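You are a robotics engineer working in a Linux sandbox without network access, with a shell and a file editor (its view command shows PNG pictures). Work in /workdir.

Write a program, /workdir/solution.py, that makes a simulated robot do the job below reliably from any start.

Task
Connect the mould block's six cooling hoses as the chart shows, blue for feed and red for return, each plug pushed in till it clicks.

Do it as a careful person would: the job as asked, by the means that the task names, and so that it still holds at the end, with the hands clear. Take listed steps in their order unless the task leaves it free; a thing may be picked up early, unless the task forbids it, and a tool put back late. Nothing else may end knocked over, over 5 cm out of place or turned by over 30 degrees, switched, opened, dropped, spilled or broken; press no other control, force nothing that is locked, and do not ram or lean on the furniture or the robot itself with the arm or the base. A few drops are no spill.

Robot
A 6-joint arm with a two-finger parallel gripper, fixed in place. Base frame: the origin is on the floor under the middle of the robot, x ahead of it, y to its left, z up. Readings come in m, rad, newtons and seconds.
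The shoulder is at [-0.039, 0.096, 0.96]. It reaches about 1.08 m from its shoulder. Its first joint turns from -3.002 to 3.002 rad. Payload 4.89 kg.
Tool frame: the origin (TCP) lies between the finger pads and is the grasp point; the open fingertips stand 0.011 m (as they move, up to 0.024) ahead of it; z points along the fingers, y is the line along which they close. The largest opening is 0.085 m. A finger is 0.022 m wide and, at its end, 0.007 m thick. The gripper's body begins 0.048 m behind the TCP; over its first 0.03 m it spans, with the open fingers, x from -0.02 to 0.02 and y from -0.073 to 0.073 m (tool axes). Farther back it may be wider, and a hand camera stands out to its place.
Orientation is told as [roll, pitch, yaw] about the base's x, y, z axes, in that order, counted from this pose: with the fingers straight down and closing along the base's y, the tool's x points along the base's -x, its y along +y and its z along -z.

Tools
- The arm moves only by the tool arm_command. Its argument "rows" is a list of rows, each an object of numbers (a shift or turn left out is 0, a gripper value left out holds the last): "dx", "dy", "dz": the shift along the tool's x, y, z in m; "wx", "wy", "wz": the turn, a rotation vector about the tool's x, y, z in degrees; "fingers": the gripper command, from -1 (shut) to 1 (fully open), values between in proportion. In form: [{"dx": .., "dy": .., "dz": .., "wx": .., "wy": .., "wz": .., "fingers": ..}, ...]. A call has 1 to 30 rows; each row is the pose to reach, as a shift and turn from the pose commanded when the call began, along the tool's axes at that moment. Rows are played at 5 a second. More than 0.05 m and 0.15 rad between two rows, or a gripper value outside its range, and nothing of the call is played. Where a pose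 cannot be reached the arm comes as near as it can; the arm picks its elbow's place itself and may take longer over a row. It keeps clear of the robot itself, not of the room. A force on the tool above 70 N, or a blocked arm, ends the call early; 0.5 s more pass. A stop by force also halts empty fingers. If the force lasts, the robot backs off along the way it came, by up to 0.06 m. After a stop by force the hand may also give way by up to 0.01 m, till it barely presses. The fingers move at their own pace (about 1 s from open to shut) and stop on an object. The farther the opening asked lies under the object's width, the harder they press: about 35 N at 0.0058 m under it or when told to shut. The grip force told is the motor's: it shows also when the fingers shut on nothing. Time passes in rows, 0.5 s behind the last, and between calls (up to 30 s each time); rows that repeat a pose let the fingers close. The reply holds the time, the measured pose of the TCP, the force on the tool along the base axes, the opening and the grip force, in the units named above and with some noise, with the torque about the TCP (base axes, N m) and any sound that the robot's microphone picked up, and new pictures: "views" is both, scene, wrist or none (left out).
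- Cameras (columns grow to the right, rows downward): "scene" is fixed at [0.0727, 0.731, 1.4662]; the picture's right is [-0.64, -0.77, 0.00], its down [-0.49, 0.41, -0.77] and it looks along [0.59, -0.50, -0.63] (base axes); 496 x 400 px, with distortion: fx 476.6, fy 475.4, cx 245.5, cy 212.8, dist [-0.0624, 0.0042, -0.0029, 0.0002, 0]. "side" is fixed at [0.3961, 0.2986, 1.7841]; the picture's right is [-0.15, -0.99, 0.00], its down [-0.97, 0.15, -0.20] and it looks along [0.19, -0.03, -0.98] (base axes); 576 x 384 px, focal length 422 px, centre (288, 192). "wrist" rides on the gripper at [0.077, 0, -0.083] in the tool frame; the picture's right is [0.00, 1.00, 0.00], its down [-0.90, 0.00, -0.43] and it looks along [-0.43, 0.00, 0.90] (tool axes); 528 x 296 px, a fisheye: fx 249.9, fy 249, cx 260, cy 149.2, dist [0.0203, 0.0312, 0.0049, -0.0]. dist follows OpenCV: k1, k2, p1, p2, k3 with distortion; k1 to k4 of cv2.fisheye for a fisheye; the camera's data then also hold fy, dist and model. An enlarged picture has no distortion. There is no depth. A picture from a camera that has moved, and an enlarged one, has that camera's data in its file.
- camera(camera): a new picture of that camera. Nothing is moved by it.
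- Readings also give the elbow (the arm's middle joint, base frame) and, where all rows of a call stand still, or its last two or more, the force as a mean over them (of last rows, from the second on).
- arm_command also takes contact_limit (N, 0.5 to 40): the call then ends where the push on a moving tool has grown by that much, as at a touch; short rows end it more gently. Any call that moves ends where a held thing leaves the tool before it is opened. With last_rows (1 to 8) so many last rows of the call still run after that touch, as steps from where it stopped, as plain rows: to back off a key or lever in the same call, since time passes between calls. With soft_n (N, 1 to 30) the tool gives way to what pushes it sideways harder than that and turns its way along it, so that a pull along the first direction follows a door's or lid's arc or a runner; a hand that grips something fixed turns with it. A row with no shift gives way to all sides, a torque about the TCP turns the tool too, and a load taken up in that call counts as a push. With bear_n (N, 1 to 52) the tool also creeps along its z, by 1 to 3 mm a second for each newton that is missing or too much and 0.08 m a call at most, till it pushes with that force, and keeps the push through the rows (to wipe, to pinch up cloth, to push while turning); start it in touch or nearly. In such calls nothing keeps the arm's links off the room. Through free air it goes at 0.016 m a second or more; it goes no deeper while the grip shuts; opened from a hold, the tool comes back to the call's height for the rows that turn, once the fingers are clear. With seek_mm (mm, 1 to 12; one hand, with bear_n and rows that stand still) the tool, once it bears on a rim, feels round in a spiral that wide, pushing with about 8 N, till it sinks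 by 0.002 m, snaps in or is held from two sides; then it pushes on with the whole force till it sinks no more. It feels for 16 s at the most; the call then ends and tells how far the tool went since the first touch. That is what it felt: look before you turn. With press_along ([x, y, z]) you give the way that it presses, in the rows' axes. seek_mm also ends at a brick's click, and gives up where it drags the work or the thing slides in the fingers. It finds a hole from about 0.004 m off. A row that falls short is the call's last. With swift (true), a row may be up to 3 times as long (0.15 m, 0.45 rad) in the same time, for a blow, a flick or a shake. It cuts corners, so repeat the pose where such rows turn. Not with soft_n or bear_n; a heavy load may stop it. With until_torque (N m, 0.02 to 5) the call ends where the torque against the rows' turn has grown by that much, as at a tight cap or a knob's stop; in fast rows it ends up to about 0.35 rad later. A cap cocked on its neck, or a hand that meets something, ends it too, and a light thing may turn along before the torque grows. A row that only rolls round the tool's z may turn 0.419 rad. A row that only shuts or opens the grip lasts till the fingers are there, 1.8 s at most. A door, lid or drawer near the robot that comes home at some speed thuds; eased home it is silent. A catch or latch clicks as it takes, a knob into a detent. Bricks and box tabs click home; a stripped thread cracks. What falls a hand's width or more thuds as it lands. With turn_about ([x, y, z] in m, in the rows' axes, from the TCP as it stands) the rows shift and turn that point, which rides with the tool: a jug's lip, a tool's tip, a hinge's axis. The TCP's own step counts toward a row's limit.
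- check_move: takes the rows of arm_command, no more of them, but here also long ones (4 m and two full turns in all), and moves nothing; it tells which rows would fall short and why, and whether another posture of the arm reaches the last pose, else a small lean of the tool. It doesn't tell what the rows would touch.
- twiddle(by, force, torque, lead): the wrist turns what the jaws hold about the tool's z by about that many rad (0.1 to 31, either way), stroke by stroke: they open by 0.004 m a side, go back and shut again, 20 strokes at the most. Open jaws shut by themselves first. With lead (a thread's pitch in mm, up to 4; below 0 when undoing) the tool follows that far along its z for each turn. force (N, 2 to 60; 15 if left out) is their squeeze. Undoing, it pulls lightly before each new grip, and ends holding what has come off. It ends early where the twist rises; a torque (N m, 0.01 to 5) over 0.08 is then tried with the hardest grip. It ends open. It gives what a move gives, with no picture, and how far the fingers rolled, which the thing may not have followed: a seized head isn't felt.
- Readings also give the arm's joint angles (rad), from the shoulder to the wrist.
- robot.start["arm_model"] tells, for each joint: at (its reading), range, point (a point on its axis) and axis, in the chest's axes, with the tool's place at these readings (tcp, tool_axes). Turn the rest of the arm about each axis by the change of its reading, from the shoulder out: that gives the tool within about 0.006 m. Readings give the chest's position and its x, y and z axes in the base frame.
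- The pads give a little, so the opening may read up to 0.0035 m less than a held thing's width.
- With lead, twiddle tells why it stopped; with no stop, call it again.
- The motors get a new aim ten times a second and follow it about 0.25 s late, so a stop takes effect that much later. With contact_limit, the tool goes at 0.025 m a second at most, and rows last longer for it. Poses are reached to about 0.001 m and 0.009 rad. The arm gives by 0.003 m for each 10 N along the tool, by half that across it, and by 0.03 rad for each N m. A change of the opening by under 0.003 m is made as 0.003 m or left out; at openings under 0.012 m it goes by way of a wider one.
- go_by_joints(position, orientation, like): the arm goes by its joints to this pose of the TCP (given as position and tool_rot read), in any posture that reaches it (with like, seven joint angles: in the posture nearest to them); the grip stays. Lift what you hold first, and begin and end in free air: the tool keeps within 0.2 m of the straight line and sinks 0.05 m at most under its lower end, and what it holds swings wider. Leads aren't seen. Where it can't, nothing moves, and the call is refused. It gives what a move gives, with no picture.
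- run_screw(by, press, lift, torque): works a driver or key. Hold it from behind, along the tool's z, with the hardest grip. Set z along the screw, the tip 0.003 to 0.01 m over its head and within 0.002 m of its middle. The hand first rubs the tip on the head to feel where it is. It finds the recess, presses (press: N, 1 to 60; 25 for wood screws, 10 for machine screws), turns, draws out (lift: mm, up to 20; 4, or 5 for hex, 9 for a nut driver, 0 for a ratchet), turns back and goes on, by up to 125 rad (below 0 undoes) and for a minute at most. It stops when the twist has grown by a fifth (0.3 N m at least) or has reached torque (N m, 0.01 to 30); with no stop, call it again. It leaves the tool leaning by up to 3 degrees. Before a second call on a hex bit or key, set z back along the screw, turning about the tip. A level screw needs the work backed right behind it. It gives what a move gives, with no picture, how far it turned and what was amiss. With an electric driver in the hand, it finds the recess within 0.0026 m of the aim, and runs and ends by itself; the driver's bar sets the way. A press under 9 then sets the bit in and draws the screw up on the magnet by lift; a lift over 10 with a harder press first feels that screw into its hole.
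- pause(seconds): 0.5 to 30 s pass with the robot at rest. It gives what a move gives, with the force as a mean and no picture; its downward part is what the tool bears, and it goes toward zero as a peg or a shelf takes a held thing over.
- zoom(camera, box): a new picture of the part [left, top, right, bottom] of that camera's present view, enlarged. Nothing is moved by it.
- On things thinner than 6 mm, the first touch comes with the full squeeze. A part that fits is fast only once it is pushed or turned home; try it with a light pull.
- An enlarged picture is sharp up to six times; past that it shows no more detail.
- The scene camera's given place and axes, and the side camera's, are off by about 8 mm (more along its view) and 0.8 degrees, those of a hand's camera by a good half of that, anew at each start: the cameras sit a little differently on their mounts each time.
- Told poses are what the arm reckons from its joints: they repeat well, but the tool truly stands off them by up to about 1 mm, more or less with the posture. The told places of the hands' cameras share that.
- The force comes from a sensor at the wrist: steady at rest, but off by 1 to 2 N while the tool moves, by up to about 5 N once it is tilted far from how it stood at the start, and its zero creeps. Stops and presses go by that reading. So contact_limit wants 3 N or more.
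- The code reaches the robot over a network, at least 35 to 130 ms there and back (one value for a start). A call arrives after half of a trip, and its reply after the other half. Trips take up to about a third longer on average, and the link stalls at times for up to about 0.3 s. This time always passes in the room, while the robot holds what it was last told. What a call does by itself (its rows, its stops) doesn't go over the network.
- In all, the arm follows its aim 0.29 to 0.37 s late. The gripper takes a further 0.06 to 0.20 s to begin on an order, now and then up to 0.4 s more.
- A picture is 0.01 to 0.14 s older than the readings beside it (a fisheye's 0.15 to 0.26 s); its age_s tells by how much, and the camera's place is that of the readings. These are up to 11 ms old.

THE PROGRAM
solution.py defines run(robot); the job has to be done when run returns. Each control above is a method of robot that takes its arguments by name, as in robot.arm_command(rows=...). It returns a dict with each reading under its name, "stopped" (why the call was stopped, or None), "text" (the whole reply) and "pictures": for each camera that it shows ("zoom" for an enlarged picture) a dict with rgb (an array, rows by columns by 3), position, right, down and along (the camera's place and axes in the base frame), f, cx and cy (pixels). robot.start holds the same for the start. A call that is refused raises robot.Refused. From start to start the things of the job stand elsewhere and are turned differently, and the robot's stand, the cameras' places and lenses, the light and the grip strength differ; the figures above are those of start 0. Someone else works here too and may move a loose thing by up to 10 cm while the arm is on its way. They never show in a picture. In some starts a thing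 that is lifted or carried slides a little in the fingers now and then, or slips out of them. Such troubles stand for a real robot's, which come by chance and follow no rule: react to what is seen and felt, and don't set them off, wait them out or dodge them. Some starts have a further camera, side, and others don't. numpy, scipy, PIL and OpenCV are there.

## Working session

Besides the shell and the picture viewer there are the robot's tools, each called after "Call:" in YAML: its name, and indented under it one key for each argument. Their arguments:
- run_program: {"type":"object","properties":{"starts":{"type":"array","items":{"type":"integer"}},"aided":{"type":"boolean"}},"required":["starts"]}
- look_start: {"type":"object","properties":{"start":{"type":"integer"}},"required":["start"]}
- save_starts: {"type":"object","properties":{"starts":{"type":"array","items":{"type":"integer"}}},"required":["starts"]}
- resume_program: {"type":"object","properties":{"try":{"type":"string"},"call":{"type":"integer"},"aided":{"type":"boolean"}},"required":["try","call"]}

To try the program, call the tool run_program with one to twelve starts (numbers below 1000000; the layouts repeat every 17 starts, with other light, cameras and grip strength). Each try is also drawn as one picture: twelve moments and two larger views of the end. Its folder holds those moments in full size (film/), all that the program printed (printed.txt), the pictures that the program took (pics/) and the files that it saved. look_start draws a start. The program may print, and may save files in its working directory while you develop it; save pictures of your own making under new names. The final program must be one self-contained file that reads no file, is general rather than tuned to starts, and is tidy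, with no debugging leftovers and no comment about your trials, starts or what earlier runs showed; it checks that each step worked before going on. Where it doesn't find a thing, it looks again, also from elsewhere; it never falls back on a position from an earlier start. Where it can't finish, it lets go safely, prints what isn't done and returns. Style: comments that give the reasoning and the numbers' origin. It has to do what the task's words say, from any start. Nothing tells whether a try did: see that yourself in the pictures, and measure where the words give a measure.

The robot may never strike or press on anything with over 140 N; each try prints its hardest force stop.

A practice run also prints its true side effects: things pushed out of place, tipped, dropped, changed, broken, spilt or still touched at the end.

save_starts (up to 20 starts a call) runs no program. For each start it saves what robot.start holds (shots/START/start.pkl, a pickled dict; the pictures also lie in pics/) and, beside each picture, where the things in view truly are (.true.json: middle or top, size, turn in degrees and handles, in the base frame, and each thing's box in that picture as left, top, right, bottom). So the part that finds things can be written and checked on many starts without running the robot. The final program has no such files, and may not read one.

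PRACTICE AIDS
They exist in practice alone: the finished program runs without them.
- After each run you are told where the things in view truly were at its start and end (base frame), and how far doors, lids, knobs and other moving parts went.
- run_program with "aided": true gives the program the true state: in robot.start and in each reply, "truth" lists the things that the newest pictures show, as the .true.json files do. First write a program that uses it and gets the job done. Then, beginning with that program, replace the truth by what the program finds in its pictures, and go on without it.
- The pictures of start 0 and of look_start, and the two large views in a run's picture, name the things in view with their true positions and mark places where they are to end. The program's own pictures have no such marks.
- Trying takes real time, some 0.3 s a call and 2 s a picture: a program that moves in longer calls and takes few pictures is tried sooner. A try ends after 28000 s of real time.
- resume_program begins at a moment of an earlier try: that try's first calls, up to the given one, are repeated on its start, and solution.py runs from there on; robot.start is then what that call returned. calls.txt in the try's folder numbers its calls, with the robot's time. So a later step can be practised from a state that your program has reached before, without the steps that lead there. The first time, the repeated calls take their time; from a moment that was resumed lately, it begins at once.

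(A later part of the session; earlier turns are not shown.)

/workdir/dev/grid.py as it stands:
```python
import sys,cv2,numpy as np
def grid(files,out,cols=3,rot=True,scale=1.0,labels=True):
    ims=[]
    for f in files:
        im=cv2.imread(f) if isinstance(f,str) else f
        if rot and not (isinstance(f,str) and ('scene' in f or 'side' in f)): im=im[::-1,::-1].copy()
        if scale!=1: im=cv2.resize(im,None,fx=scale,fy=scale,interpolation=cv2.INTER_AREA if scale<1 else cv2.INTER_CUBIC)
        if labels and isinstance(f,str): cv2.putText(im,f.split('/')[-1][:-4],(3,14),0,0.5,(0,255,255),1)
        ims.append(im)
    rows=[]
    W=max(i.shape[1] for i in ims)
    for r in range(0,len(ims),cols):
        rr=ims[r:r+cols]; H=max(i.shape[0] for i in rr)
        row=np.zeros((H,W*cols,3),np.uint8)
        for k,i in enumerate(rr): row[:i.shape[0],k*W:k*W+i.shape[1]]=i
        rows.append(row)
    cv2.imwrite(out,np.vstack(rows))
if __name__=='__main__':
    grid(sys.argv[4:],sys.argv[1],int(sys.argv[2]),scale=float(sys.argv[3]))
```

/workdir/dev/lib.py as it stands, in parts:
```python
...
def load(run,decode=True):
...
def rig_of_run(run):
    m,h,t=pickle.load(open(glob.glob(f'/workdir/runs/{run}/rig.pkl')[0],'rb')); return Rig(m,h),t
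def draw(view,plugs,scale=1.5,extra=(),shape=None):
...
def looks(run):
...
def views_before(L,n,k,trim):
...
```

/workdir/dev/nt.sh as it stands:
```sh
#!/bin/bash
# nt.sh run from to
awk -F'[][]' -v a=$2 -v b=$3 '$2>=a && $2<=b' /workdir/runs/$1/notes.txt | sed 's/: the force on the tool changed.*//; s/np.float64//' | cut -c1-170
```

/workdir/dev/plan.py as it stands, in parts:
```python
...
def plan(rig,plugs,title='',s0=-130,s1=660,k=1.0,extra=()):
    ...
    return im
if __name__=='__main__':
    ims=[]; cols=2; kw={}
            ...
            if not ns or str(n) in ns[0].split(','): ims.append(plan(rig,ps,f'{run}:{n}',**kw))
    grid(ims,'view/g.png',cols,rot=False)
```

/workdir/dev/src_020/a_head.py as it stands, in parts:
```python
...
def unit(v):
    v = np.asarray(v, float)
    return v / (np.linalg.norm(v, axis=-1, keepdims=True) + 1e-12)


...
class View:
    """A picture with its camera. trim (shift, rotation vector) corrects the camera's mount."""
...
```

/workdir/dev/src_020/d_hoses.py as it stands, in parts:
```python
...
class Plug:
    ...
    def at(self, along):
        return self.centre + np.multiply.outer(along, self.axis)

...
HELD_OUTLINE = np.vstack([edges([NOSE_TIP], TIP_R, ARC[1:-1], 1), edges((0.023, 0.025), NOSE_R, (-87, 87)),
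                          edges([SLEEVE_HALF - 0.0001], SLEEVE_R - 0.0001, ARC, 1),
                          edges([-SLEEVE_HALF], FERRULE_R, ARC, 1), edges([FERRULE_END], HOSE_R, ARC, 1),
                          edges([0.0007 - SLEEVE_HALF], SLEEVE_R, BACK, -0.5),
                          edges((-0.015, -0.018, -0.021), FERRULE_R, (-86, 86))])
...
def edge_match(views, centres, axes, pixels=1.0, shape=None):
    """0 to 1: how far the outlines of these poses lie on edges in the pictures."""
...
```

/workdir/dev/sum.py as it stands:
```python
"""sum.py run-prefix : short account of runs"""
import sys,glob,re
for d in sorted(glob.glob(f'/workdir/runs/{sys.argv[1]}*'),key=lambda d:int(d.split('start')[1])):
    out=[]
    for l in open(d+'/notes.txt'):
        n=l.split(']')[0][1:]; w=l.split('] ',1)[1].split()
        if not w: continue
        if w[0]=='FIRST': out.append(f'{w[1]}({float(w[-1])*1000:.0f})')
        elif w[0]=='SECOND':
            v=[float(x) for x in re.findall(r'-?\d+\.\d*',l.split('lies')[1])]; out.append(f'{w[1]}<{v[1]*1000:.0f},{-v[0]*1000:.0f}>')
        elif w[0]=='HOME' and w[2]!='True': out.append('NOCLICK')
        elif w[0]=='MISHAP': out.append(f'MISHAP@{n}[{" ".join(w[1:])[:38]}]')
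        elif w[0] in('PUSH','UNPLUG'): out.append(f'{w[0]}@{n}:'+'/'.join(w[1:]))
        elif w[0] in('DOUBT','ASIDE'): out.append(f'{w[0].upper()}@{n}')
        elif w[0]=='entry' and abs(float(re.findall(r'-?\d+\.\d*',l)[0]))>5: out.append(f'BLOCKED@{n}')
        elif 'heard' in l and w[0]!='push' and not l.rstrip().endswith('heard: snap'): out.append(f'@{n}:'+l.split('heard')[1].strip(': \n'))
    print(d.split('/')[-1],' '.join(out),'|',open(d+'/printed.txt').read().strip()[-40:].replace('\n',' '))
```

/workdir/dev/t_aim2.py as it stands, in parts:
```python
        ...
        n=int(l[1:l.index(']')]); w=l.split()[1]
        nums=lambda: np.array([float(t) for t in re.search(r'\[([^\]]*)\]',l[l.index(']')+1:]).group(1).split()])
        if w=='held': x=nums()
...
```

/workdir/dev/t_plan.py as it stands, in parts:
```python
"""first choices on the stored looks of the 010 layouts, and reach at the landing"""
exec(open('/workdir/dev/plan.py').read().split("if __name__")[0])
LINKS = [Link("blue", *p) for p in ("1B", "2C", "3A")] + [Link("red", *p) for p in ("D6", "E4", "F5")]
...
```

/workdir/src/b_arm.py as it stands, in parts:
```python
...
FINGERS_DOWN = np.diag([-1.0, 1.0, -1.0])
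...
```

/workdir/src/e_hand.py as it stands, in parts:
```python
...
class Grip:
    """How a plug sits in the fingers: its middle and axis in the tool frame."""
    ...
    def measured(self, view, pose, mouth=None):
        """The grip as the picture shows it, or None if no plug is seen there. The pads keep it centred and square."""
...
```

Call:
run_program:
  starts: [47,50,39,48,41]
  aided: true

```text
start 47: the program ran to its end; ended at 997 s after 424 calls; force stops 0; side effects: none; picture: runs/021_start47/film.png
truly, at the start (base frame, m): blue hose middle [0.473, 0.462, 0.745]; blue hose plug middle [0.571, 0.504, 0.748], turned 100.0 degrees; blue hose plug middle [0.579, 0.455, 0.748], turned 100.0 degrees; blue hose middle [0.464, 0.33, 0.748]; blue hose plug middle [0.559, 0.379, 0.749], turned 104.0 degrees; blue hose plug middle [0.57, 0.334, 0.748], turned 106.0 degrees; blue hose middle [0.489, 0.317, 0.754]; blue hose plug middle [0.519, 0.218, 0.749], turned -156.0 degrees; blue hose plug middle [0.495, 0.218, 0.75], turned 171.0 degrees; red hose middle [0.534, 0.154, 0.745]; red hose plug middle [0.635, 0.185, 0.748], turned 94.0 degrees; red hose plug middle [0.638, 0.135, 0.748], turned 94.0 degrees; red hose middle [0.472, 0.068, 0.745]; red hose plug middle [0.577, 0.079, 0.748], turned 83.0 degrees; red hose plug middle [0.571, 0.029, 0.748], turned 82.0 degrees; red hose middle [0.479, -0.023, 0.745]
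truly, at the end (base frame, m): blue hose middle [0.603, 0.364, 0.777]; blue hose plug middle [0.697, 0.464, 0.788], turned 92.0 degrees; blue hose plug middle [0.691, 0.264, 0.788], turned 89.0 degrees; blue hose middle [0.59, 0.344, 0.787]; blue hose plug middle [0.69, 0.308, 0.788], turned -89.0 degrees; blue hose plug middle [0.697, 0.375, 0.788], turned -90.0 degrees; blue hose middle [0.603, 0.319, 0.784]; blue hose plug middle [0.692, 0.219, 0.788], turned -90.0 degrees; blue hose plug middle [0.697, 0.419, 0.788], turned -88.0 degrees; red hose middle [0.594, 0.035, 0.78]; red hose plug middle [0.696, 0.083, 0.788], turned 92.0 degrees; red hose plug middle [0.697, -0.01, 0.788], turned 90.0 degrees; red hose middle [0.609, 0.057, 0.774]; red hose plug middle [0.693, 0.172, 0.788], turned 94.0 degrees; red hose plug middle [0.697, -0.054, 0.788], turned 88.0 degrees; red hose middle [0.593, 0.08, 0.777]
All six hoses are connected as the chart shows.

start 50: the program ran to its end; ended at 998 s after 452 calls; force stops 0; side effects: none; picture: runs/021_start50/film.png
truly, at the start (base frame, m): blue hose middle [0.571, 0.667, 0.745]; blue hose plug middle [0.678, 0.662, 0.748], turned 74.0 degrees; blue hose plug middle [0.664, 0.614, 0.748], turned 74.0 degrees; blue hose middle [0.557, 0.477, 0.745]; blue hose plug middle [0.647, 0.533, 0.748], turned 108.0 degrees; blue hose plug middle [0.663, 0.486, 0.748], turned 109.0 degrees; blue hose middle [0.617, 0.404, 0.745]; blue hose plug middle [0.722, 0.42, 0.748], turned 85.0 degrees; blue hose plug middle [0.718, 0.37, 0.748], turned 85.0 degrees; red hose middle [0.554, 0.286, 0.745]; red hose plug middle [0.647, 0.335, 0.748], turned 104.0 degrees; red hose plug middle [0.662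, 0.287, 0.748], turned 104.0 degrees; red hose middle [0.514, 0.204, 0.745]; red hose plug middle [0.616, 0.223, 0.748], turned 87.0 degrees; red hose plug middle [0.618, 0.192, 0.748], turned 97.0 degrees; red hose middle [0.594, 0.039, 0.745]
truly, at the end (base frame, m): blue hose middle [0.65, 0.49, 0.782]; blue hose plug middle [0.747, 0.525, 0.788], turned 90.0 degrees; blue hose plug middle [0.76, 0.471, 0.788], turned 95.0 degrees; blue hose middle [0.663, 0.514, 0.775]; blue hose plug middle [0.747, 0.614, 0.788], turned 92.0 degrees; blue hose plug middle [0.764, 0.426, 0.788], turned 93.0 degrees; blue hose middle [0.665, 0.469, 0.778]; blue hose plug middle [0.747, 0.569, 0.788], turned 91.0 degrees; blue hose plug middle [0.768, 0.382, 0.788], turned 93.0 degrees; red hose middle [0.663, 0.202, 0.785]; red hose plug middle [0.747, 0.14, 0.788], turned -90.0 degrees; red hose plug middle [0.78, 0.246, 0.788], turned -85.0 degrees; red hose middle [0.661, 0.245, 0.778]; red hose plug middle [0.776, 0.291, 0.788], turned 96.0 degrees; red hose plug middle [0.747, 0.185, 0.788], turned 89.0 degrees; red hose middle [0.677, 0.216, 0.775]
All six hoses are connected as the chart shows.

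start 39: the program ran to its end; ended at 804 s after 366 calls; force stops 0; side effects: none; picture: runs/021_start39/film.png
truly, at the start (base frame, m): blue hose middle [0.645, 0.472, 0.745]; blue hose plug middle [0.75, 0.457, 0.748], turned 68.0 degrees; blue hose plug middle [0.732, 0.411, 0.748], turned 68.0 degrees; blue hose middle [0.643, 0.359, 0.745]; blue hose plug middle [0.749, 0.358, 0.748], turned 76.0 degrees; blue hose plug middle [0.737, 0.309, 0.748], turned 76.0 degrees; blue hose middle [0.62, 0.197, 0.745]; blue hose plug middle [0.721, 0.23, 0.748], turned 95.0 degrees; blue hose plug middle [0.725, 0.18, 0.748], turned 95.0 degrees; red hose middle [0.607, 0.112, 0.745]; red hose plug middle [0.711, 0.133, 0.748], turned 87.0 degrees; red hose plug middle [0.709, 0.083, 0.748], turned 88.0 degrees; red hose middle [0.654, -0.028, 0.745]; red hose plug middle [0.739, 0.036, 0.748], turned 113.0 degrees; red hose plug middle [0.759, -0.01, 0.748], turned 114.0 degrees; red hose middle [0.603, -0.105, 0.745]
truly, at the end (base frame, m): blue hose middle [0.697, 0.294, 0.78]; blue hose plug middle [0.797, 0.325, 0.788], turned 90.0 degrees; blue hose plug middle [0.804, 0.268, 0.787], turned 92.0 degrees; blue hose middle [0.709, 0.317, 0.775]; blue hose plug middle [0.797, 0.414, 0.788], turned 92.0 degrees; blue hose plug middle [0.805, 0.224, 0.788], turned 89.0 degrees; blue hose middle [0.709, 0.272, 0.777]; blue hose plug middle [0.797, 0.37, 0.788], turned 91.0 degrees; blue hose plug middle [0.806, 0.179, 0.788], turned 90.0 degrees; red hose middle [0.702, -0.003, 0.78]; red hose plug middle [0.81, 0.043, 0.788], turned 91.0 degrees; red hose plug middle [0.796, -0.06, 0.788], turned 90.0 degrees; red hose middle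 [0.719, 0.014, 0.775]; red hose plug middle [0.807, 0.132, 0.788], turned 94.0 degrees; red hose plug middle [0.797, -0.104, 0.788], turned 87.0 degrees; red hose middle [0.701, 0.04, 0.777]
All six hoses are connected as the chart shows.

start 48: the program ran to its end; ended at 963 s after 412 calls; force stops 0; side effects: none; picture: runs/021_start48/film.png
truly, at the start (base frame, m): blue hose middle [0.617, 0.58, 0.745]; blue hose plug middle [0.723, 0.583, 0.748], turned 78.0 degrees; blue hose plug middle [0.713, 0.534, 0.748], turned 78.0 degrees; blue hose middle [0.558, 0.44, 0.745]; blue hose plug middle [0.663, 0.424, 0.748], turned 68.0 degrees; blue hose plug middle [0.644, 0.377, 0.748], turned 68.0 degrees; blue hose middle [0.615, 0.341, 0.745]; blue hose plug middle [0.722, 0.338, 0.748], turned 75.0 degrees; blue hose plug middle [0.709, 0.29, 0.748], turned 75.0 degrees; red hose middle [0.638, 0.211, 0.745]; red hose plug middle [0.741, 0.24, 0.748], turned 92.0 degrees; red hose plug middle [0.743, 0.19, 0.748], turned 92.0 degrees; red hose middle [0.65, 0.081, 0.745]; red hose plug middle [0.747, 0.125, 0.748], turned 101.0 degrees; red hose plug middle [0.757, 0.076, 0.748], turned 101.0 degrees; red hose middle [0.593, -0.02, 0.745]
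truly, at the end (base frame, m): blue hose middle [0.697, 0.393, 0.782]; blue hose plug middle [0.797, 0.425, 0.788], turned 90.0 degrees; blue hose plug middle [0.805, 0.371, 0.788], turned 93.0 degrees; blue hose middle [0.71, 0.417, 0.775]; blue hose plug middle [0.797, 0.515, 0.788], turned 92.0 degrees; blue hose plug middle [0.807, 0.326, 0.788], turned 92.0 degrees; blue hose middle [0.711, 0.371, 0.778]; blue hose plug middle [0.797, 0.47, 0.788], turned 92.0 degrees; blue hose plug middle [0.81, 0.281, 0.788], turned 92.0 degrees; red hose middle [0.706, 0.099, 0.786]; red hose plug middle [0.797, 0.04, 0.788], turned -90.0 degrees; red hose plug middle [0.818, 0.146, 0.788], turned -86.0 degrees; red hose middle [0.722, 0.116, 0.775]; red hose plug middle [0.813, 0.235, 0.788], turned 96.0 degrees; red hose plug middle [0.797, -0.004, 0.788], turned 87.0 degrees; red hose middle [0.705, 0.142, 0.779]
All six hoses are connected as the chart shows.

start 41: the program ran to its end; ended at 1406 s after 554 calls; force stops 0; side effects: none; picture: runs/021_start41/film.png
truly, at the start (base frame, m): blue hose middle [0.608, 0.624, 0.745]; blue hose plug middle [0.714, 0.627, 0.748], turned 78.0 degrees; blue hose plug middle [0.704, 0.578, 0.748], turned 78.0 degrees; blue hose middle [0.657, 0.464, 0.745]; blue hose plug middle [0.746, 0.521, 0.748], turned 108.0 degrees; blue hose plug middle [0.763, 0.474, 0.748], turned 109.0 degrees; blue hose middle [0.673, 0.466, 0.752]; blue hose plug middle [0.736, 0.384, 0.749], turned 26.0 degrees; blue hose plug middle [0.717, 0.371, 0.749], turned 37.0 degrees; red hose middle [0.619, 0.274, 0.745]; red hose plug middle [0.71, 0.329, 0.748], turned 107.0 degrees; red hose plug middle [0.725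, 0.281, 0.748], turned 108.0 degrees; red hose middle [0.653, 0.188, 0.745]; red hose plug middle [0.752, 0.228, 0.748], turned 98.0 degrees; red hose plug middle [0.759, 0.178, 0.748], turned 99.0 degrees; red hose middle [0.591, 0.102, 0.745]
truly, at the end (base frame, m): blue hose middle [0.705, 0.519, 0.775]; blue hose plug middle [0.797, 0.614, 0.788], turned 91.0 degrees; blue hose plug middle [0.797, 0.423, 0.788], turned 88.0 degrees; blue hose middle [0.704, 0.474, 0.778]; blue hose plug middle [0.797, 0.569, 0.788], turned 92.0 degrees; blue hose plug middle [0.797, 0.378, 0.788], turned 88.0 degrees; blue hose middle [0.693, 0.498, 0.782]; blue hose plug middle [0.797, 0.525, 0.788], turned 90.0 degrees; blue hose plug middle [0.797, 0.468, 0.788], turned 89.0 degrees; red hose middle [0.695, 0.191, 0.784]; red hose plug middle [0.797, 0.14, 0.788], turned -90.0 degrees; red hose plug middle [0.797, 0.242, 0.788], turned -89.0 degrees; red hose middle [0.713, 0.213, 0.776]; red hose plug middle [0.797, 0.332, 0.788], turned 93.0 degrees; red hose plug middle [0.797, 0.096, 0.788], turned 88.0 degrees; red hose middle [0.695, 0.236, 0.779]
All six hoses are connected as the chart shows.
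```

```bash
cd /workdir && python3 dev/sum.py 021; grep -h -E "entry" runs/021*/notes.txt | python3 -c "
import sys,re,numpy as np
v=np.array([[float(x) for x in re.findall(r'-?\d+\.\d*',l.split('entry')[1])] for l in sys.stdin]); print(len(v),np.abs(v).max(0),np.percentile(np.linalg.norm(v,axis=1),[50,90,100]))"; grep -h "t=" runs/021*/notes.txt | grep -v -E "snap|stopped in row 1[0-9]" | cut -c1-110 | head -30
```

```text
021_start39 6(80) D<92,32> E(-100) 4<-96,43> F(-110) 5<-80,41> ASIDE@157 5<-117,53> 1(-80) B<-91,33> C(110) 2<128,64> 3(-50) A<-57,27> |  hoses are connected as the chart shows.
021_start41 6(80) D<91,32> E(-80) 4<-88,42> 5(105) ASIDE@123 5(110) ASIDE@145 5(110) F<109,59> 1(-55) B<-77,28> ASIDE@249 B<-118,210> 2(-65) ASIDE@292 2(-75) ASIDE@314 2(-75) ASIDE@337 C(110) ASIDE@359 2(-75) ASIDE@381 2(-75) C<-86,36> 3(-55) ASIDE@454 3(-55) ASIDE@476 3(-55) A<-56,28> |  hoses are connected as the chart shows.
021_start47 D(-100) 6<-100,38> 4(65) E<80,35> F(-100) 5<-78,32> ASIDE@154 MISHAP@161[the fingers didn't shut on it] 5<-80,28> B(105) 1<97,44> 2(-80) ASIDE@251 C(110) 2<126,64> ASIDE@302 2<111,177> A(55) ASIDE@345 3(-55) A<-67,35> |  hoses are connected as the chart shows.
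021_start48 D(-90) 6<-103,38> 4(65) E<72,31> 5(105) ASIDE@127 5(105) ASIDE@149 5(105) ASIDE@171 5(105) F<104,52> 1(-80) B<-90,32> C(110) 2<124,71> 3(-55) A<-60,28> |  hoses are connected as the chart shows.
021_start50 6(80) D<90,36> 4(60) E<78,36> 5(105) ASIDE@127 5(105) ASIDE@150 5(105) F<105,51> B(110) 1<95,47> C(110) 2<123,69> NOCLICK 2<123,50> NOCLICK 2<122,52> 3(-50) A<-58,29> |  hoses are connected as the chart shows.
62 [4.14 1.74 3.2 ] [0.80950096 3.25742277 4.99156288]
[167]     t=371.7 F=[-0.7, -0.2, 1.7] w=0.006 stopped in row 23: the force on the tool changed by as much as w
[490]     t=1271.3 F=[-0.1, 0.5, 2.1] w=0.0056 stopped in row 8: the force on the tool changed by as much as w
[312]     t=721.8 F=[-1.7, -0.2, 0.7] w=0.0061 stopped in row 23: the force on the tool changed by as much as 
[163]     t=391.2 F=[0.5, -0.3, 0.3] w=0.0061 stopped in row 8: the force on the tool changed by as much as wa
```

```bash
cd /workdir && cat > dev/asides.py <<'EOF'
"""asides.py run-prefix : plans before and after every move aside, with the hold (green)"""
exec(open('/workdir/dev/plan.py').read().split("if __name__")[0])
import re
ims=[]
for d in sorted(g for a in sys.argv[1:] for g in glob.glob(f'/workdir/runs/{a}*')):
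    run=d.split('/')[-1]; rig,_=rig_of_run(run); LK=looks(run); N=[l[0] for l in LK]; hold={}
    for l in open(d+'/notes.txt'):
        if '] ASIDE' in l: hold[int(l[1:l.index(']')])]=[[float(x) for x in re.findall(r'\[([^\]]*)\]',l)[k].split()] for k in (1,2)]
    for i,(n,k,ps) in enumerate(LK):
        if n in hold or N[i-1] in hold: ims.append(plan(rig,ps,f'{run[2:]}:{n}',k=0.5,extra=hold.get(n,())))
grid(ims,'view/g.png',5,rot=False); print(len(ims))
EOF
python3 dev/asides.py 021; sh dev/nt.sh 021_start39 120 130 | grep -E "option|FIRST";  sh dev/nt.sh 021_start47 120 130 | grep -E "option|FIRST"; sh dev/nt.sh 021_start50 320 400 | grep -v -E "option|mouth" | head -40
```

```text
31
[128]   option F [0.7086 0.1336 0.7493] cost 14.2 taking 0.0 landing -0.11 -3.4 ridden 4.9 outlook 0.0
[128]   option 5 [0.7069 0.0821 0.7521] cost 18.6 taking 15.0 landing 0.11 2.4 ridden 0.0 outlook 0.0
[128] FIRST F [0.7086 0.1336 0.7493] -0.11
[126]   option F [0.6324 0.1851 0.7498] cost 13.6 taking 0.8 landing -0.1 -2.6 ridden 4.1 outlook 0.0
[126]   option 5 [0.6356 0.1346 0.7504] cost 25.9 taking 15.0 landing 0.105 0.3 ridden 0.0 outlook 0.0
[126] FIRST F [0.6324 0.1851 0.7498] -0.1
[321] held [-0.0065 -0.0003  0.0229  0.3912 -0.0039] 0.46 [0.46 0.46 0.46 0.46]
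[323] entry [-3.89 -0.14  0.56]
[324] push 0.019 [-29.06  -4.24  -5.33] 7.9 
[325] push 0.0215 [-29.92  -3.18  -7.19] 10.0 
[326] push 0.024 [-30.    -4.07  -9.35] 12.3 
[327] push 0.0265 [-29.96  -3.67 -10.17] 14.3 
[328] push 0.029 [-29.05  -3.35 -11.43] 17.2 
[329] push 0.0315 [-24.11  -1.98 -12.4 ] 22.5 
[330] push 0.034 [-27.36  -4.98 -11.94] 22.7 
[332] held [ 0.0082 -0.      0.0176 -0.0671  0.0038] 0.52 [0.34 0.34 0.46 0.52]
[334] HOME 2 False
[340] LOOK b1B bCo boo rE? rF? ro?
[340] SECOND 2 lies [-0.0503  0.123  -0.0355] 0.54 0.22 0.68
[343] refit [0.2529 0.4856 0.8391] -0.024 0.28 1.0
[343] hold 1.7 6.8 0.0288 [-0.0112 -0.      0.0224] 0.36 roll 0.0
[345] descent False -1.3 [0.5 0.6 2.1]
[351] held [-0.0146  0.0001  0.026   0.3468 -0.0053] 0.49 [0.49 0.46 0.46 0.46]
[353] entry [-2.42 -0.19  0.17]
[354] push 0.019 [-27.8   -2.15  -5.34] 8.3 
[355] push 0.0215 [-29.37  -3.45  -7.35] 11.1 
[356] push 0.024 [-29.59  -3.84  -8.13] 12.8 
[357] push 0.0265 [-30.87  -3.72  -8.94] 14.6 
[358] push 0.029 [-31.61  -2.95  -9.3 ] 16.9 
[359] push 0.0315 [-31.61  -4.69 -10.25] 19.6 
[360] push 0.034 [-31.06  -4.03 -10.22] 22.2 
[362] held [ 0.0021 -0.0002  0.0212  0.0407  0.0071] 0.48 [0.26 0.26 0.47 0.48]
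[364] HOME 2 False
[370] LOOK b1B bCo boo rE? rF? ro?
[370] SECOND 2 lies [-0.0521  0.1221 -0.0355] 0.53 0.26 0.69
[373] refit [0.5542 0.3281 1.0753] -0.024 0.29 1.0
[373] hold 1.1 5.4 0.0288 [-0.0075 -0.0002  0.021 ] 0.36 roll 0.0
[375] descent False -0.7 [-0.1  0.4  2.1]
[381] held [-0.0104 -0.0004  0.024   0.3512  0.0092] 0.46 [0.46 0.46 0.46 0.46]
[383] entry [-0.42  0.29  0.36]
[384] push 0.019 [-14.53  -3.8    1.64] 13.8 
[385] push 0.0215 [-19.47  -4.63   0.78] 14.9 
[386]     t=861.8 F=[-14.42, -4.32, 1.51] w=0.0168  heard: snap
[386] push 0.024 [-14.41  -3.92   0.59] 18.8 heard: snap
[389] HOME 2 True
[395] LOOK b1B b2C boo rE? rF? ro?
```

View /workdir/view/g.png

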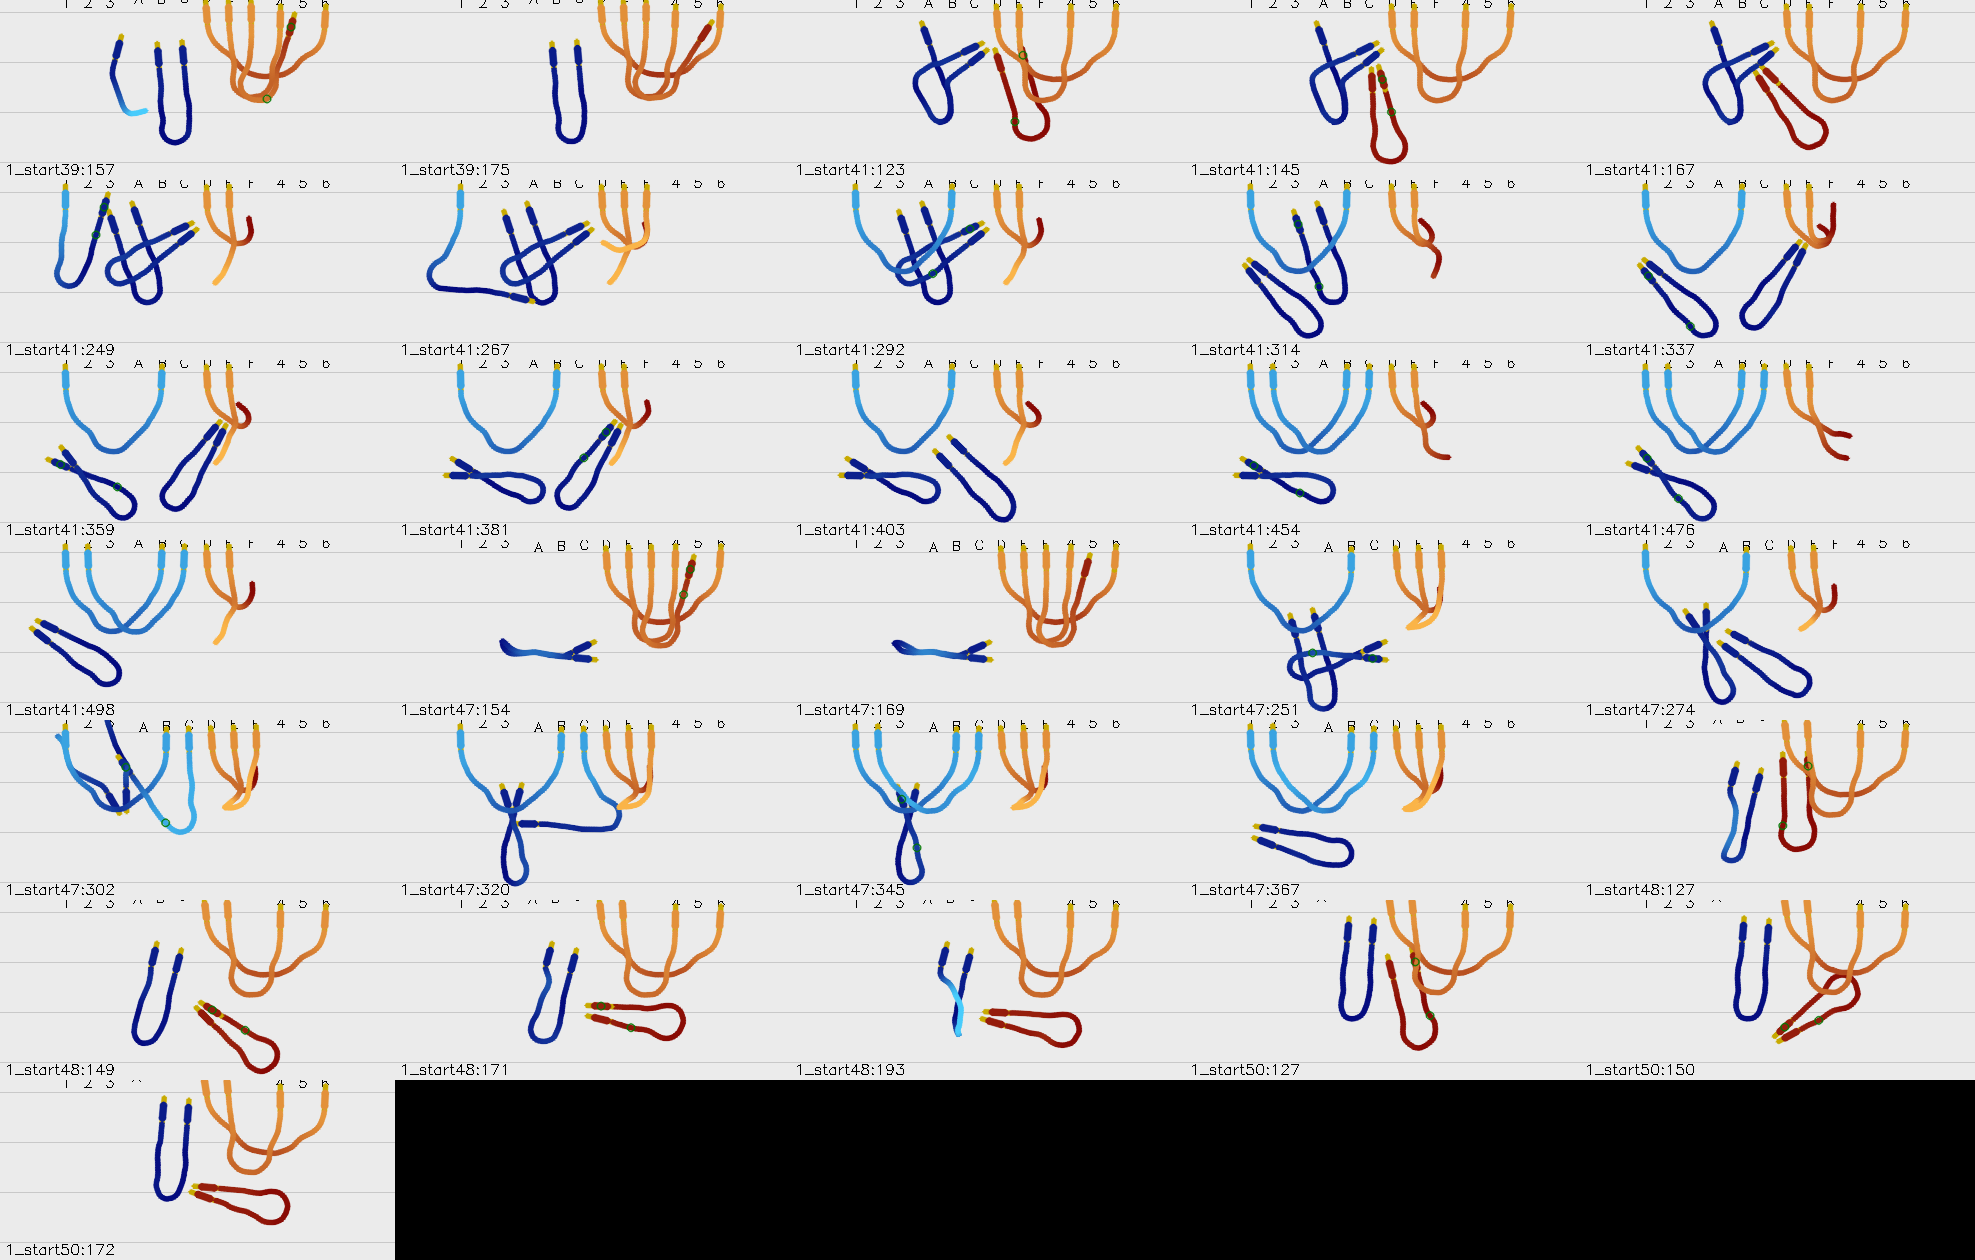

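```bash
cd /workdir && cat > dev/t_grips.py <<'EOF'
"""measured grip against the planned one, with the entry force and first push"""
import glob,re,sys,numpy as np
num=lambda s:[float(x) for x in re.findall(r'-?\d+\.\d*(?:e-?\d+)?',s)]
rows=[]
for d in sorted(g for a in sys.argv[1:] for g in glob.glob(f'/workdir/runs/{a}*')):
    plan=held=None
    for l in open(d+'/notes.txt'):
        n=l[1:l.index(']')]; w=l.split('] ',1)[1]
        if w.startswith('hold '): v=num(w); plan=v[3:7]; roll=v[7]
        elif w.startswith('held'): held=num(w)
        elif w.startswith('mouth'): name=w.split()[1]; mouth=num(w[8:])
        elif w.startswith('entry'): entry=num(w); rows.append([d.split('/')[-1],n,name,plan,held,mouth,entry,None,roll])
        elif w.startswith('push') and rows and rows[-1][7] is None: rows[-1][7]=num(w)
los=np.array([-0.62,0,0.78]); per=np.array([0.78,0,0.62])
A=[]
for run,n,name,plan,held,mouth,entry,push,roll in rows:
    d=1000*(np.array(held[:3])-plan[:3]); A.append([plan[3],d@los,d@per,held[3]-plan[3],np.linalg.norm(entry),name in '123',name in '456',roll])
    if np.linalg.norm(entry)>2.6 or (push and push[4]<11.5): print(run,n,name,f'lean {plan[3]:.2f}->{held[3]:.2f} roll {roll} los {d@los:.1f} per {d@per:.1f} m{held[5]:.2f} mouth',np.round(mouth,1),'entry',entry,'push',push and push[1:5])
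A=np.array(A)
for lo,hi in((0,0.2),(0.2,0.3),(0.3,0.5)):
    for nm,m in(('block',(A[:,5]==0)&(A[:,6]==0)),('feed',A[:,5]==1),('ret',A[:,6]==1)):
        B=A[(A[:,0]>lo)&(A[:,0]<=hi)&m]
        if len(B): print(lo,nm,len(B),B[:,1:5].mean(0).round(2),B[:,1:5].std(0).round(2))
EOF
python3 dev/t_grips.py 020 021; cat dev/t_held.py | head -40
```

```text
020_start26 336 A lean 0.36->0.38 roll 0.0 los -1.7 per -0.4 m0.53 mouth [-0.  -0.   0.1  1. ] entry [-3.96, -2.18, 1.58] push [-12.08, -1.45, 1.77, 16.3]
020_start29 221 1 lean 0.26->0.24 roll 0.0 los 2.3 per 1.1 m0.55 mouth [-0.   0.2  0.4  1. ] entry [-7.66, -0.56, 0.95] push None
020_start29 225 1 lean 0.26->0.24 roll 0.0 los 1.9 per 1.3 m0.55 mouth [-0.   0.2  0.4  1. ] entry [-11.15, -2.95, 1.3] push None
020_start29 229 1 lean 0.26->0.23 roll 0.0 los 2.1 per 1.3 m0.54 mouth [-0.   0.1  0.4  1. ] entry [-9.76, -0.82, 1.01] push None
020_start29 233 1 lean 0.26->0.23 roll 0.0 los 2.5 per 1.0 m0.53 mouth [-0.   0.1  0.4  1. ] entry [-2.26, 1.98, -1.12] push [-18.56, -0.39, -0.5, 12.9]
020_start29 258 B lean 0.26->0.27 roll 0.0 los -1.8 per 2.0 m0.59 mouth [-0.   0.2  0.7  1. ] entry [-2.16, 0.81, -1.72] push [-17.92, -0.76, 1.32, 13.1]
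020_start29 285 2 lean 0.26->0.24 roll 0.0 los 1.4 per 0.6 m0.52 mouth [ 0.  -0.   0.4  1. ] entry [-6.84, -1.08, 1.6] push None
020_start29 289 2 lean 0.26->0.24 roll 0.0 los 0.7 per 0.7 m0.54 mouth [-0.   0.1  0.2  1. ] entry [-2.83, 1.96, -1.55] push [-18.35, -1.4, -0.76, 13.2]
020_start29 340 3 lean 0.26->0.25 roll -0.0 los -1.3 per 2.6 m0.54 mouth [-0.   0.4  0.6  1. ] entry [-2.13, 1.32, -0.7] push [-18.08, 0.03, 0.62, 12.9]
020_start30 41 6 lean 0.26->0.16 roll -0.0 los -0.2 per -1.2 m0.59 mouth [-0.   0.2  0.4  0.9] entry [-2.2, -1.53, 0.54] push [-18.39, -1.71, 4.0, 13.0]
020_start31 345 3 lean 0.26->0.26 roll -0.0 los 1.3 per -1.4 m0.52 mouth [0.  0.1 0.1 1. ] entry [-2.4, 2.26, 1.1] push [-20.12, 0.4, 2.5, 13.5]
020_start32 227 1 lean 0.36->0.38 roll 0.0 los -3.7 per 1.4 m0.48 mouth [ 0.   0.4 -0.   1. ] entry [-5.31, -0.42, 0.59] push [-14.04, -2.62, 1.3, 15.9]
020_start32 253 2 lean 0.26->0.24 roll -0.0 los -2.9 per 2.5 m0.52 mouth [0.  0.2 0.2 1. ] entry [-4.79, -1.68, 0.87] push [-13.04, -3.64, 3.24, 15.9]
020_start32 355 3 lean 0.36->0.35 roll -0.0 los 0.5 per -1.3 m0.47 mouth [0.  0.4 0.2 1. ] entry [-3.59, -1.78, 1.66] push [-18.46, -4.38, 4.4, 12.9]
020_start33 64 6 lean 0.26->0.25 roll -0.0 los -0.4 per -1.6 m0.49 mouth [0.  0.4 0.2 1. ] entry [-2.37, -1.59, 1.73] push [-18.9, -2.41, 5.45, 13.1]
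020_start33 214 5 lean 0.26->0.23 roll 0.09 los -0.3 per 2.4 m0.55 mouth [0.  0.2 0.2 0.9] entry [-2.22, -1.89, 0.23] push [-19.17, -3.2, 3.45, 12.8]
020_start40 135 E lean 0.26->0.26 roll -0.0 los -0.3 per 0.1 m0.57 mouth [-0.   0.4  0.2  1. ] entry [-1.95, -1.8, 0.68] push [-17.18, -4.8, 3.54, 13.3]
020_start40 263 B lean 0.26->0.23 roll 0.0 los 0.9 per 0.3 m0.58 mouth [-0.   0.2 -0.   1. ] entry [-2.21, -1.94, 0.74] push [-19.96, -7.36, 4.35, 13.3]
020_start40 287 1 lean 0.26->0.24 roll 0.0 los -1.5 per 0.7 m0.53 mouth [0.  0.6 0.1 1. ] entry [-5.37, -3.85, 1.36] push [-19.28, -8.29, 3.0, 13.0]
021_start39 351 A lean 0.36->0.39 roll 0.0 los -2.6 per -0.8 m0.51 mouth [-0.   0.2  0.2  1. ] entry [-2.85, -1.52, 0.9] push [-12.7, -1.93, 2.62, 15.8]
021_start41 39 6 lean 0.26->0.25 roll 0.0 los -0.9 per -0.3 m0.54 mouth [ 0. -0. -0.  1.] entry [-2.86, 0.39, 1.81] push [-12.81, -1.68, 1.44, 15.9]
021_start41 113 4 lean 0.26->0.27 roll 0.0 los -3.1 per -0.9 m0.51 mouth [-0.   0.4 -0.   1. ] entry [-4.14, -1.35, 2.44] push [-14.21, -2.82, 3.35, 15.9]
021_start41 183 5 lean 0.26->0.29 roll 0.0 los -1.5 per 0.2 m0.50 mouth [-0.   0.4 -0.   1. ] entry [-2.64, -1.74, 0.98] push [-11.17, -2.74, 0.7, 16.4]
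021_start41 282 B lean 0.12->0.13 roll 0.18 los -2.2 per 0.3 m0.59 mouth [-0.   0.2 -0.2  0.9] entry [-3.3, 0.4, 3.2] push [-11.5, 0.45, 4.04, 15.7]
021_start41 419 2 lean 0.26->0.24 roll 0.0 los -0.7 per 0.3 m0.54 mouth [-0. -0. -0.  1.] entry [-2.84, -1.66, 0.32] push [-11.87, -3.81, 2.93, 16.5]
021_start48 371 3 lean 0.26->0.25 roll 0.0 los -0.5 per -0.2 m0.50 mouth [-0.  -0.2 -0.   1. ] entry [-2.24, -0.89, 1.48] push [-20.11, -1.56, 4.73, 13.2]
021_start50 323 2 lean 0.36->0.39 roll -0.0 los 4.4 per -0.1 m0.46 mouth [0.  0.2 0.2 1. ] entry [-3.89, -0.14, 0.56] push [-29.06, -4.24, -5.33, 7.9]
021_start50 353 2 lean 0.36->0.35 roll 0.0 los 4.9 per -0.4 m0.49 mouth [0.  0.2 0.2 1. ] entry [-2.42, -0.19, 0.17] push [-27.8, -2.15, -5.34, 8.3]
0 block 3 [-0.29 -0.7  -0.01  2.33] [1.38 0.73 0.01 1.64]
0 ret 1 [-1.34  0.08 -0.02  2.16] [0. 0. 0. 0.]
0.2 block 69 [ 0.77 -0.81 -0.02  0.87] [0.97 1.01 0.02 0.74]
0.2 feed 45 [ 0.96 -0.31 -0.02  2.17] [1.32 1.07 0.01 2.61]
0.2 ret 37 [ 0.14 -0.53 -0.02  1.44] [1.01 0.86 0.03 1.17]
0.3 block 17 [ 0.46 -0.97  0.    1.47] [2.12 1.44 0.02 1.14]
0.3 feed 6 [ 1.63 -0.32  0.01  3.2 ] [3.12 0.88 0.02 1.54]
0.3 ret 7 [ 0.84 -1.17 -0.    1.25] [1.64 0.76 0.04 0.57]
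"""t_held.py run[:call,...] : redo the held-plug fit on the picture before that call"""
exec(open('/workdir/dev/lib.py').read())
import re
ims=[]; only=[a[1:] for a in sys.argv[1:] if a[0]=='=']
for a in sys.argv[1:]:
    if a[0]=='=': continue
    run,*ns=a.split(':'); L=load(run); rig,trim=rig_of_run(run)
    notes=open(f'runs/{run}/notes.txt').read()
    ns=list(map(int,ns[0].split(','))) if ns else [int(n) for n in re.findall(r'\[(\d+)\] mouth',notes)]
    for n in ns:
        name=re.search(rf'\[{n}\] mouth (\w)',notes).group(1)
        if only and name not in only[0]: continue
        v=views_before(L,n,1,trim)[0]
        o=[o for m,nm,_,o in L if m<n and 'position' in o][-1]
        pose=(np.array(o['position']),Rotation.from_euler('xyz',o['tool_rot']).as_matrix()@FINGERS_DOWN)
        x=np.array([float(t) for t in re.search(rf'\[{n}\] held \[(.*?)\]',notes).group(1).split()])
        col='blue' if name in '123ABC' else 'red'
        old=Plug(col,pose[0]+pose[1]@x[:3],pose[1]@unit([-math.cos(x[3]),x[4],math.sin(x[3])]))
        g0=Grip(Plug(col,rig.sockets[name]-(STAND_OFF+NOSE_TIP)*rig.inward[name],rig.inward[name]),pose)
        got=[]; note=lambda *a: got.append(a)
        g=g0.measured(v,pose,rig.sockets[name]); 
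        if g is None: print(run,n,name,'NONE',got); continue
        pl=g.plug(pose)
        ent=re.search(rf'\[{n+2}\] entry \[(.*?)\]',notes)
        print(run,n,name,'prior',g0.centre,round(g0.lean,2),'new',g.centre,round(g.lean,3),'old',round(x[3],3),'tip diff',np.round((pl.at(NOSE_TIP)-old.at(NOSE_TIP))*1000,1),got[-1][2],'entry',ent and ent.group(1))
        ims.append(draw(v,[pl],1.0,shape=HELD_OUTLINE)[30:420,150:410])
grid(ims[:24],'view/g.png',6)
```

```bash
cd /workdir && cat > /tmp/t.py <<'EOF'
exec(open('/workdir/dev/lib.py').read())
import re
run='021_start50'; L=load(run); rig,trim=rig_of_run(run); notes=open(f'runs/{run}/notes.txt').read(); ims=[]
for n in (321,332,351,381):
    v=views_before(L,n,1,trim)[0]
    o=[o for m,nm,_,o in L if m<n and 'position' in o][-1]
    pose=(np.array(o['position']),Rotation.from_euler('xyz',o['tool_rot']).as_matrix()@FINGERS_DOWN)
    x=np.array([float(t) for t in re.search(rf'\[{n}\] held \[(.*?)\]',notes).group(1).split()])
    pl=Plug('blue',pose[0]+pose[1]@x[:3],pose[1]@unit([-math.cos(x[3]),x[4],math.sin(x[3])]))
    T=[t for t in L[n-1][3]['truth'] if t['name']=='blue hose plug']; t=min(T,key=lambda t:math.dist(t['centre'],pl.centre))
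    print(n,'seen',pl.at(0.003),round(pl.dip,2),'true',t['centre'],t['tilt'],'socket',rig.sockets['2'],'tcp',pose[0])
    ims.append(draw(v,[pl],1.3,shape=HELD_OUTLINE)[40:600,170:540])
grid(ims,'view/g.png',4)
EOF
python3 /tmp/t.py
```

```text
321 seen [0.7137 0.5683 0.7856] 0.03 true [0.711, 0.569, 0.787] 90 socket [0.7562 0.5693 0.788 ] tcp [0.6965 0.5686 0.8048]
332 seen [0.7371 0.5699 0.7781] -0.45 true [0.738, 0.57, 0.777] 118 socket [0.7562 0.5693 0.788 ] tcp [0.7354 0.5698 0.7962]
351 seen [0.7143 0.5678 0.7849] -0.01 true [0.711, 0.568, 0.787] 92 socket [0.7562 0.5693 0.788 ] tcp [0.6885 0.5678 0.8041]
381 seen [0.713  0.5684 0.7866] -0.01 true [0.711, 0.569, 0.787] 89 socket [0.7562 0.5693 0.788 ] tcp [0.6918 0.5688 0.8053]
```

View /workdir/view/g.png

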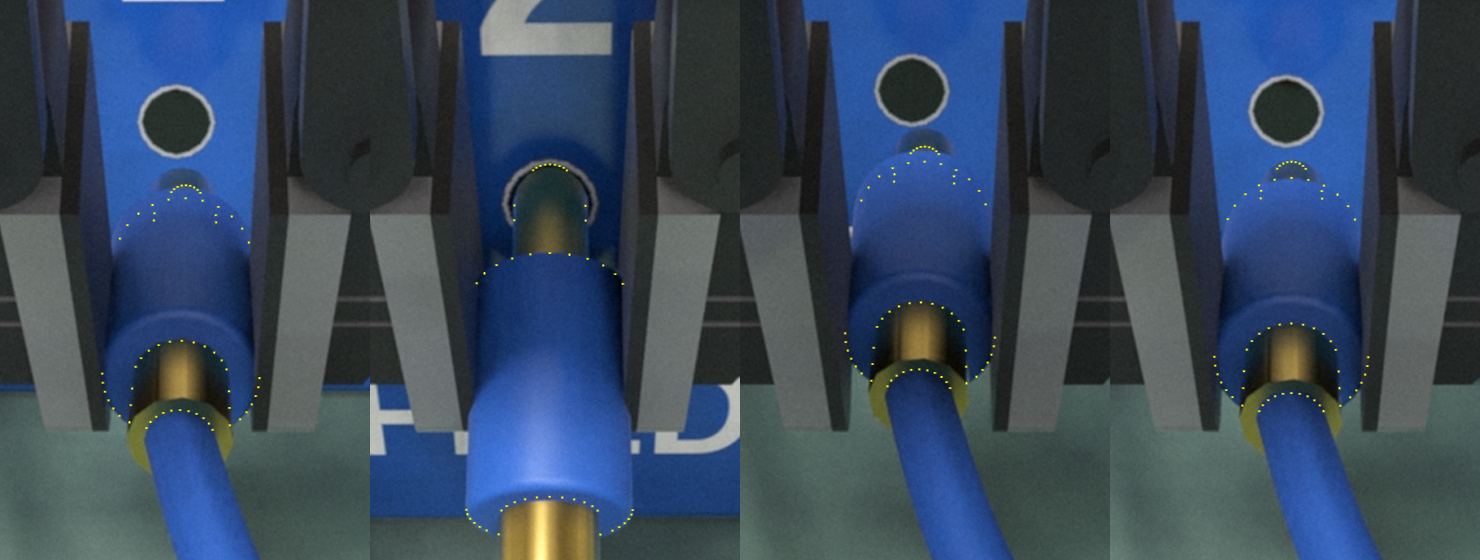

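```bash
cd /workdir && cat > dev/held_set.py <<'EOF'
"""collect stand-off pictures with planned grips and truth into /tmp/held.pkl"""
exec(open('/workdir/dev/lib.py').read())
import re
num=lambda s:[float(x) for x in re.findall(r'-?\d+\.\d*(?:e-?\d+)?',s)]
out=[]
for d in sorted(g for a in sys.argv[1:] for g in glob.glob(f'/workdir/runs/{a}*')):
    run=d.split('/')[-1]
    if not glob.glob(d+'/rig.pkl'): continue
    L=load(run); rig,trim=rig_of_run(run); plan=None
    for l in open(d+'/notes.txt'):
        n=int(l[1:l.index(']')]); w=l.split('] ',1)[1]
        if w.startswith('hold '): plan=num(w)[3:7]; first=True
        elif w.startswith('held'): held=num(w)
        elif w.startswith('mouth') and first:
            first=False; name=w.split()[1]; v=views_before(L,n,1,trim)[0]
            o=[o for m,nm,_,o in L if m<n and 'position' in o][-1]
            pose=(np.array(o['position']),Rotation.from_euler('xyz',o['tool_rot']).as_matrix()@FINGERS_DOWN)
            col='blue' if name in '123ABC' else 'red'
            c=pose[0]+pose[1]@held[:3]
            T=[t for t in L[n-1][3].get('truth',[]) if t['name']==col+' hose plug' and math.dist(t['centre'],c)<0.012]
            out.append(dict(run=run,n=n,name=name,colour=col,picture=v.picture,trim=trim,pose=pose,plan=plan,held=held[:5],socket=rig.sockets[name],inward=rig.inward[name],true=T[0] if T else None))
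pickle.dump(out,open('/tmp/held.pkl','wb')); print(len(out),sum(o['true'] is not None for o in out))
EOF
python3 dev/held_set.py 019 020 021; cat > /tmp/t.py <<'EOF'
exec(open('/workdir/dev/lib.py').read())
D=pickle.load(open('/tmp/held.pkl','rb'))
for d in D:
    if d['run']=='021_start50' and d['n'] in(321,351,381):
        view=View(d['picture'],d['trim']); pose=d['pose']
        g=Grip(Plug('blue',pose[0]+pose[1]@d['plan'][:3],pose[1]@[-math.cos(d['plan'][3]),0,math.sin(d['plan'][3])]),pose)
        g.measured(view,pose,d['socket'])
        def poses(x):
            axes = np.stack([-np.cos(x[:, 3]), x[:, 4], np.sin(x[:, 3])], -1)
            return pose[0] + x[:, :3] @ pose[1].T, unit(axes) @ pose[1].T
        print(d['n'],d['plan'],d['held'])
        for los in np.arange(-3,6.1,1.5):
            row=[]
            for lean in np.arange(0.28,0.43,0.02):
                X=np.array([[d['plan'][0]+0.001*(-0.62*los+0.78*p),y,d['plan'][2]+0.001*(0.78*los+0.62*p),lean,0] for p in np.arange(-3,3,0.1) for y in np.arange(-0.0008,0.0008,0.0002)])
                row.append(edge_match([view],*poses(X),1.5,HELD_OUTLINE).max())
            print(los,np.round(row,2))
EOF
python3 /tmp/t.py
```

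```text
243 203
321 [-0.0037, -0.0, 0.0195, 0.36] [-0.0065, -0.0003, 0.0229, 0.3912, -0.0039]
-3.0 [0.3  0.31 0.32 0.32 0.33 0.34 0.34 0.35]
-1.5 [0.32 0.33 0.34 0.34 0.35 0.36 0.35 0.35]
0.0 [0.33 0.34 0.35 0.37 0.38 0.37 0.37 0.34]
1.5 [0.33 0.35 0.36 0.38 0.4  0.38 0.39 0.34]
3.0 [0.34 0.35 0.36 0.4  0.39 0.38 0.4  0.35]
4.5 [0.34 0.36 0.37 0.4  0.38 0.4  0.4  0.36]
6.0 [0.35 0.36 0.38 0.39 0.37 0.4  0.38 0.36]
351 [-0.0112, -0.0, 0.0224, 0.36] [-0.0146, 0.0001, 0.026, 0.3468, -0.0053]
-3.0 [0.33 0.33 0.32 0.34 0.33 0.35 0.32 0.3 ]
-1.5 [0.35 0.35 0.36 0.35 0.34 0.34 0.31 0.29]
0.0 [0.36 0.37 0.38 0.36 0.38 0.34 0.3  0.29]
1.5 [0.37 0.39 0.39 0.37 0.4  0.34 0.31 0.29]
3.0 [0.39 0.4  0.39 0.39 0.41 0.34 0.32 0.31]
4.5 [0.39 0.39 0.38 0.42 0.41 0.36 0.33 0.33]
6.0 [0.4  0.38 0.38 0.43 0.39 0.36 0.34 0.35]
381 [-0.0075, -0.0002, 0.021, 0.36] [-0.0104, -0.0004, 0.024, 0.3512, 0.0092]
-3.0 [0.27 0.28 0.28 0.28 0.31 0.32 0.32 0.33]
-1.5 [0.29 0.3  0.3  0.3  0.34 0.34 0.33 0.33]
0.0 [0.3  0.31 0.31 0.32 0.36 0.35 0.33 0.34]
1.5 [0.3  0.31 0.32 0.35 0.39 0.36 0.36 0.35]
3.0 [0.3  0.31 0.32 0.38 0.39 0.37 0.38 0.35]
4.5 [0.3  0.31 0.33 0.39 0.38 0.38 0.4  0.36]
6.0 [0.3  0.31 0.34 0.39 0.37 0.38 0.4  0.36]
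```

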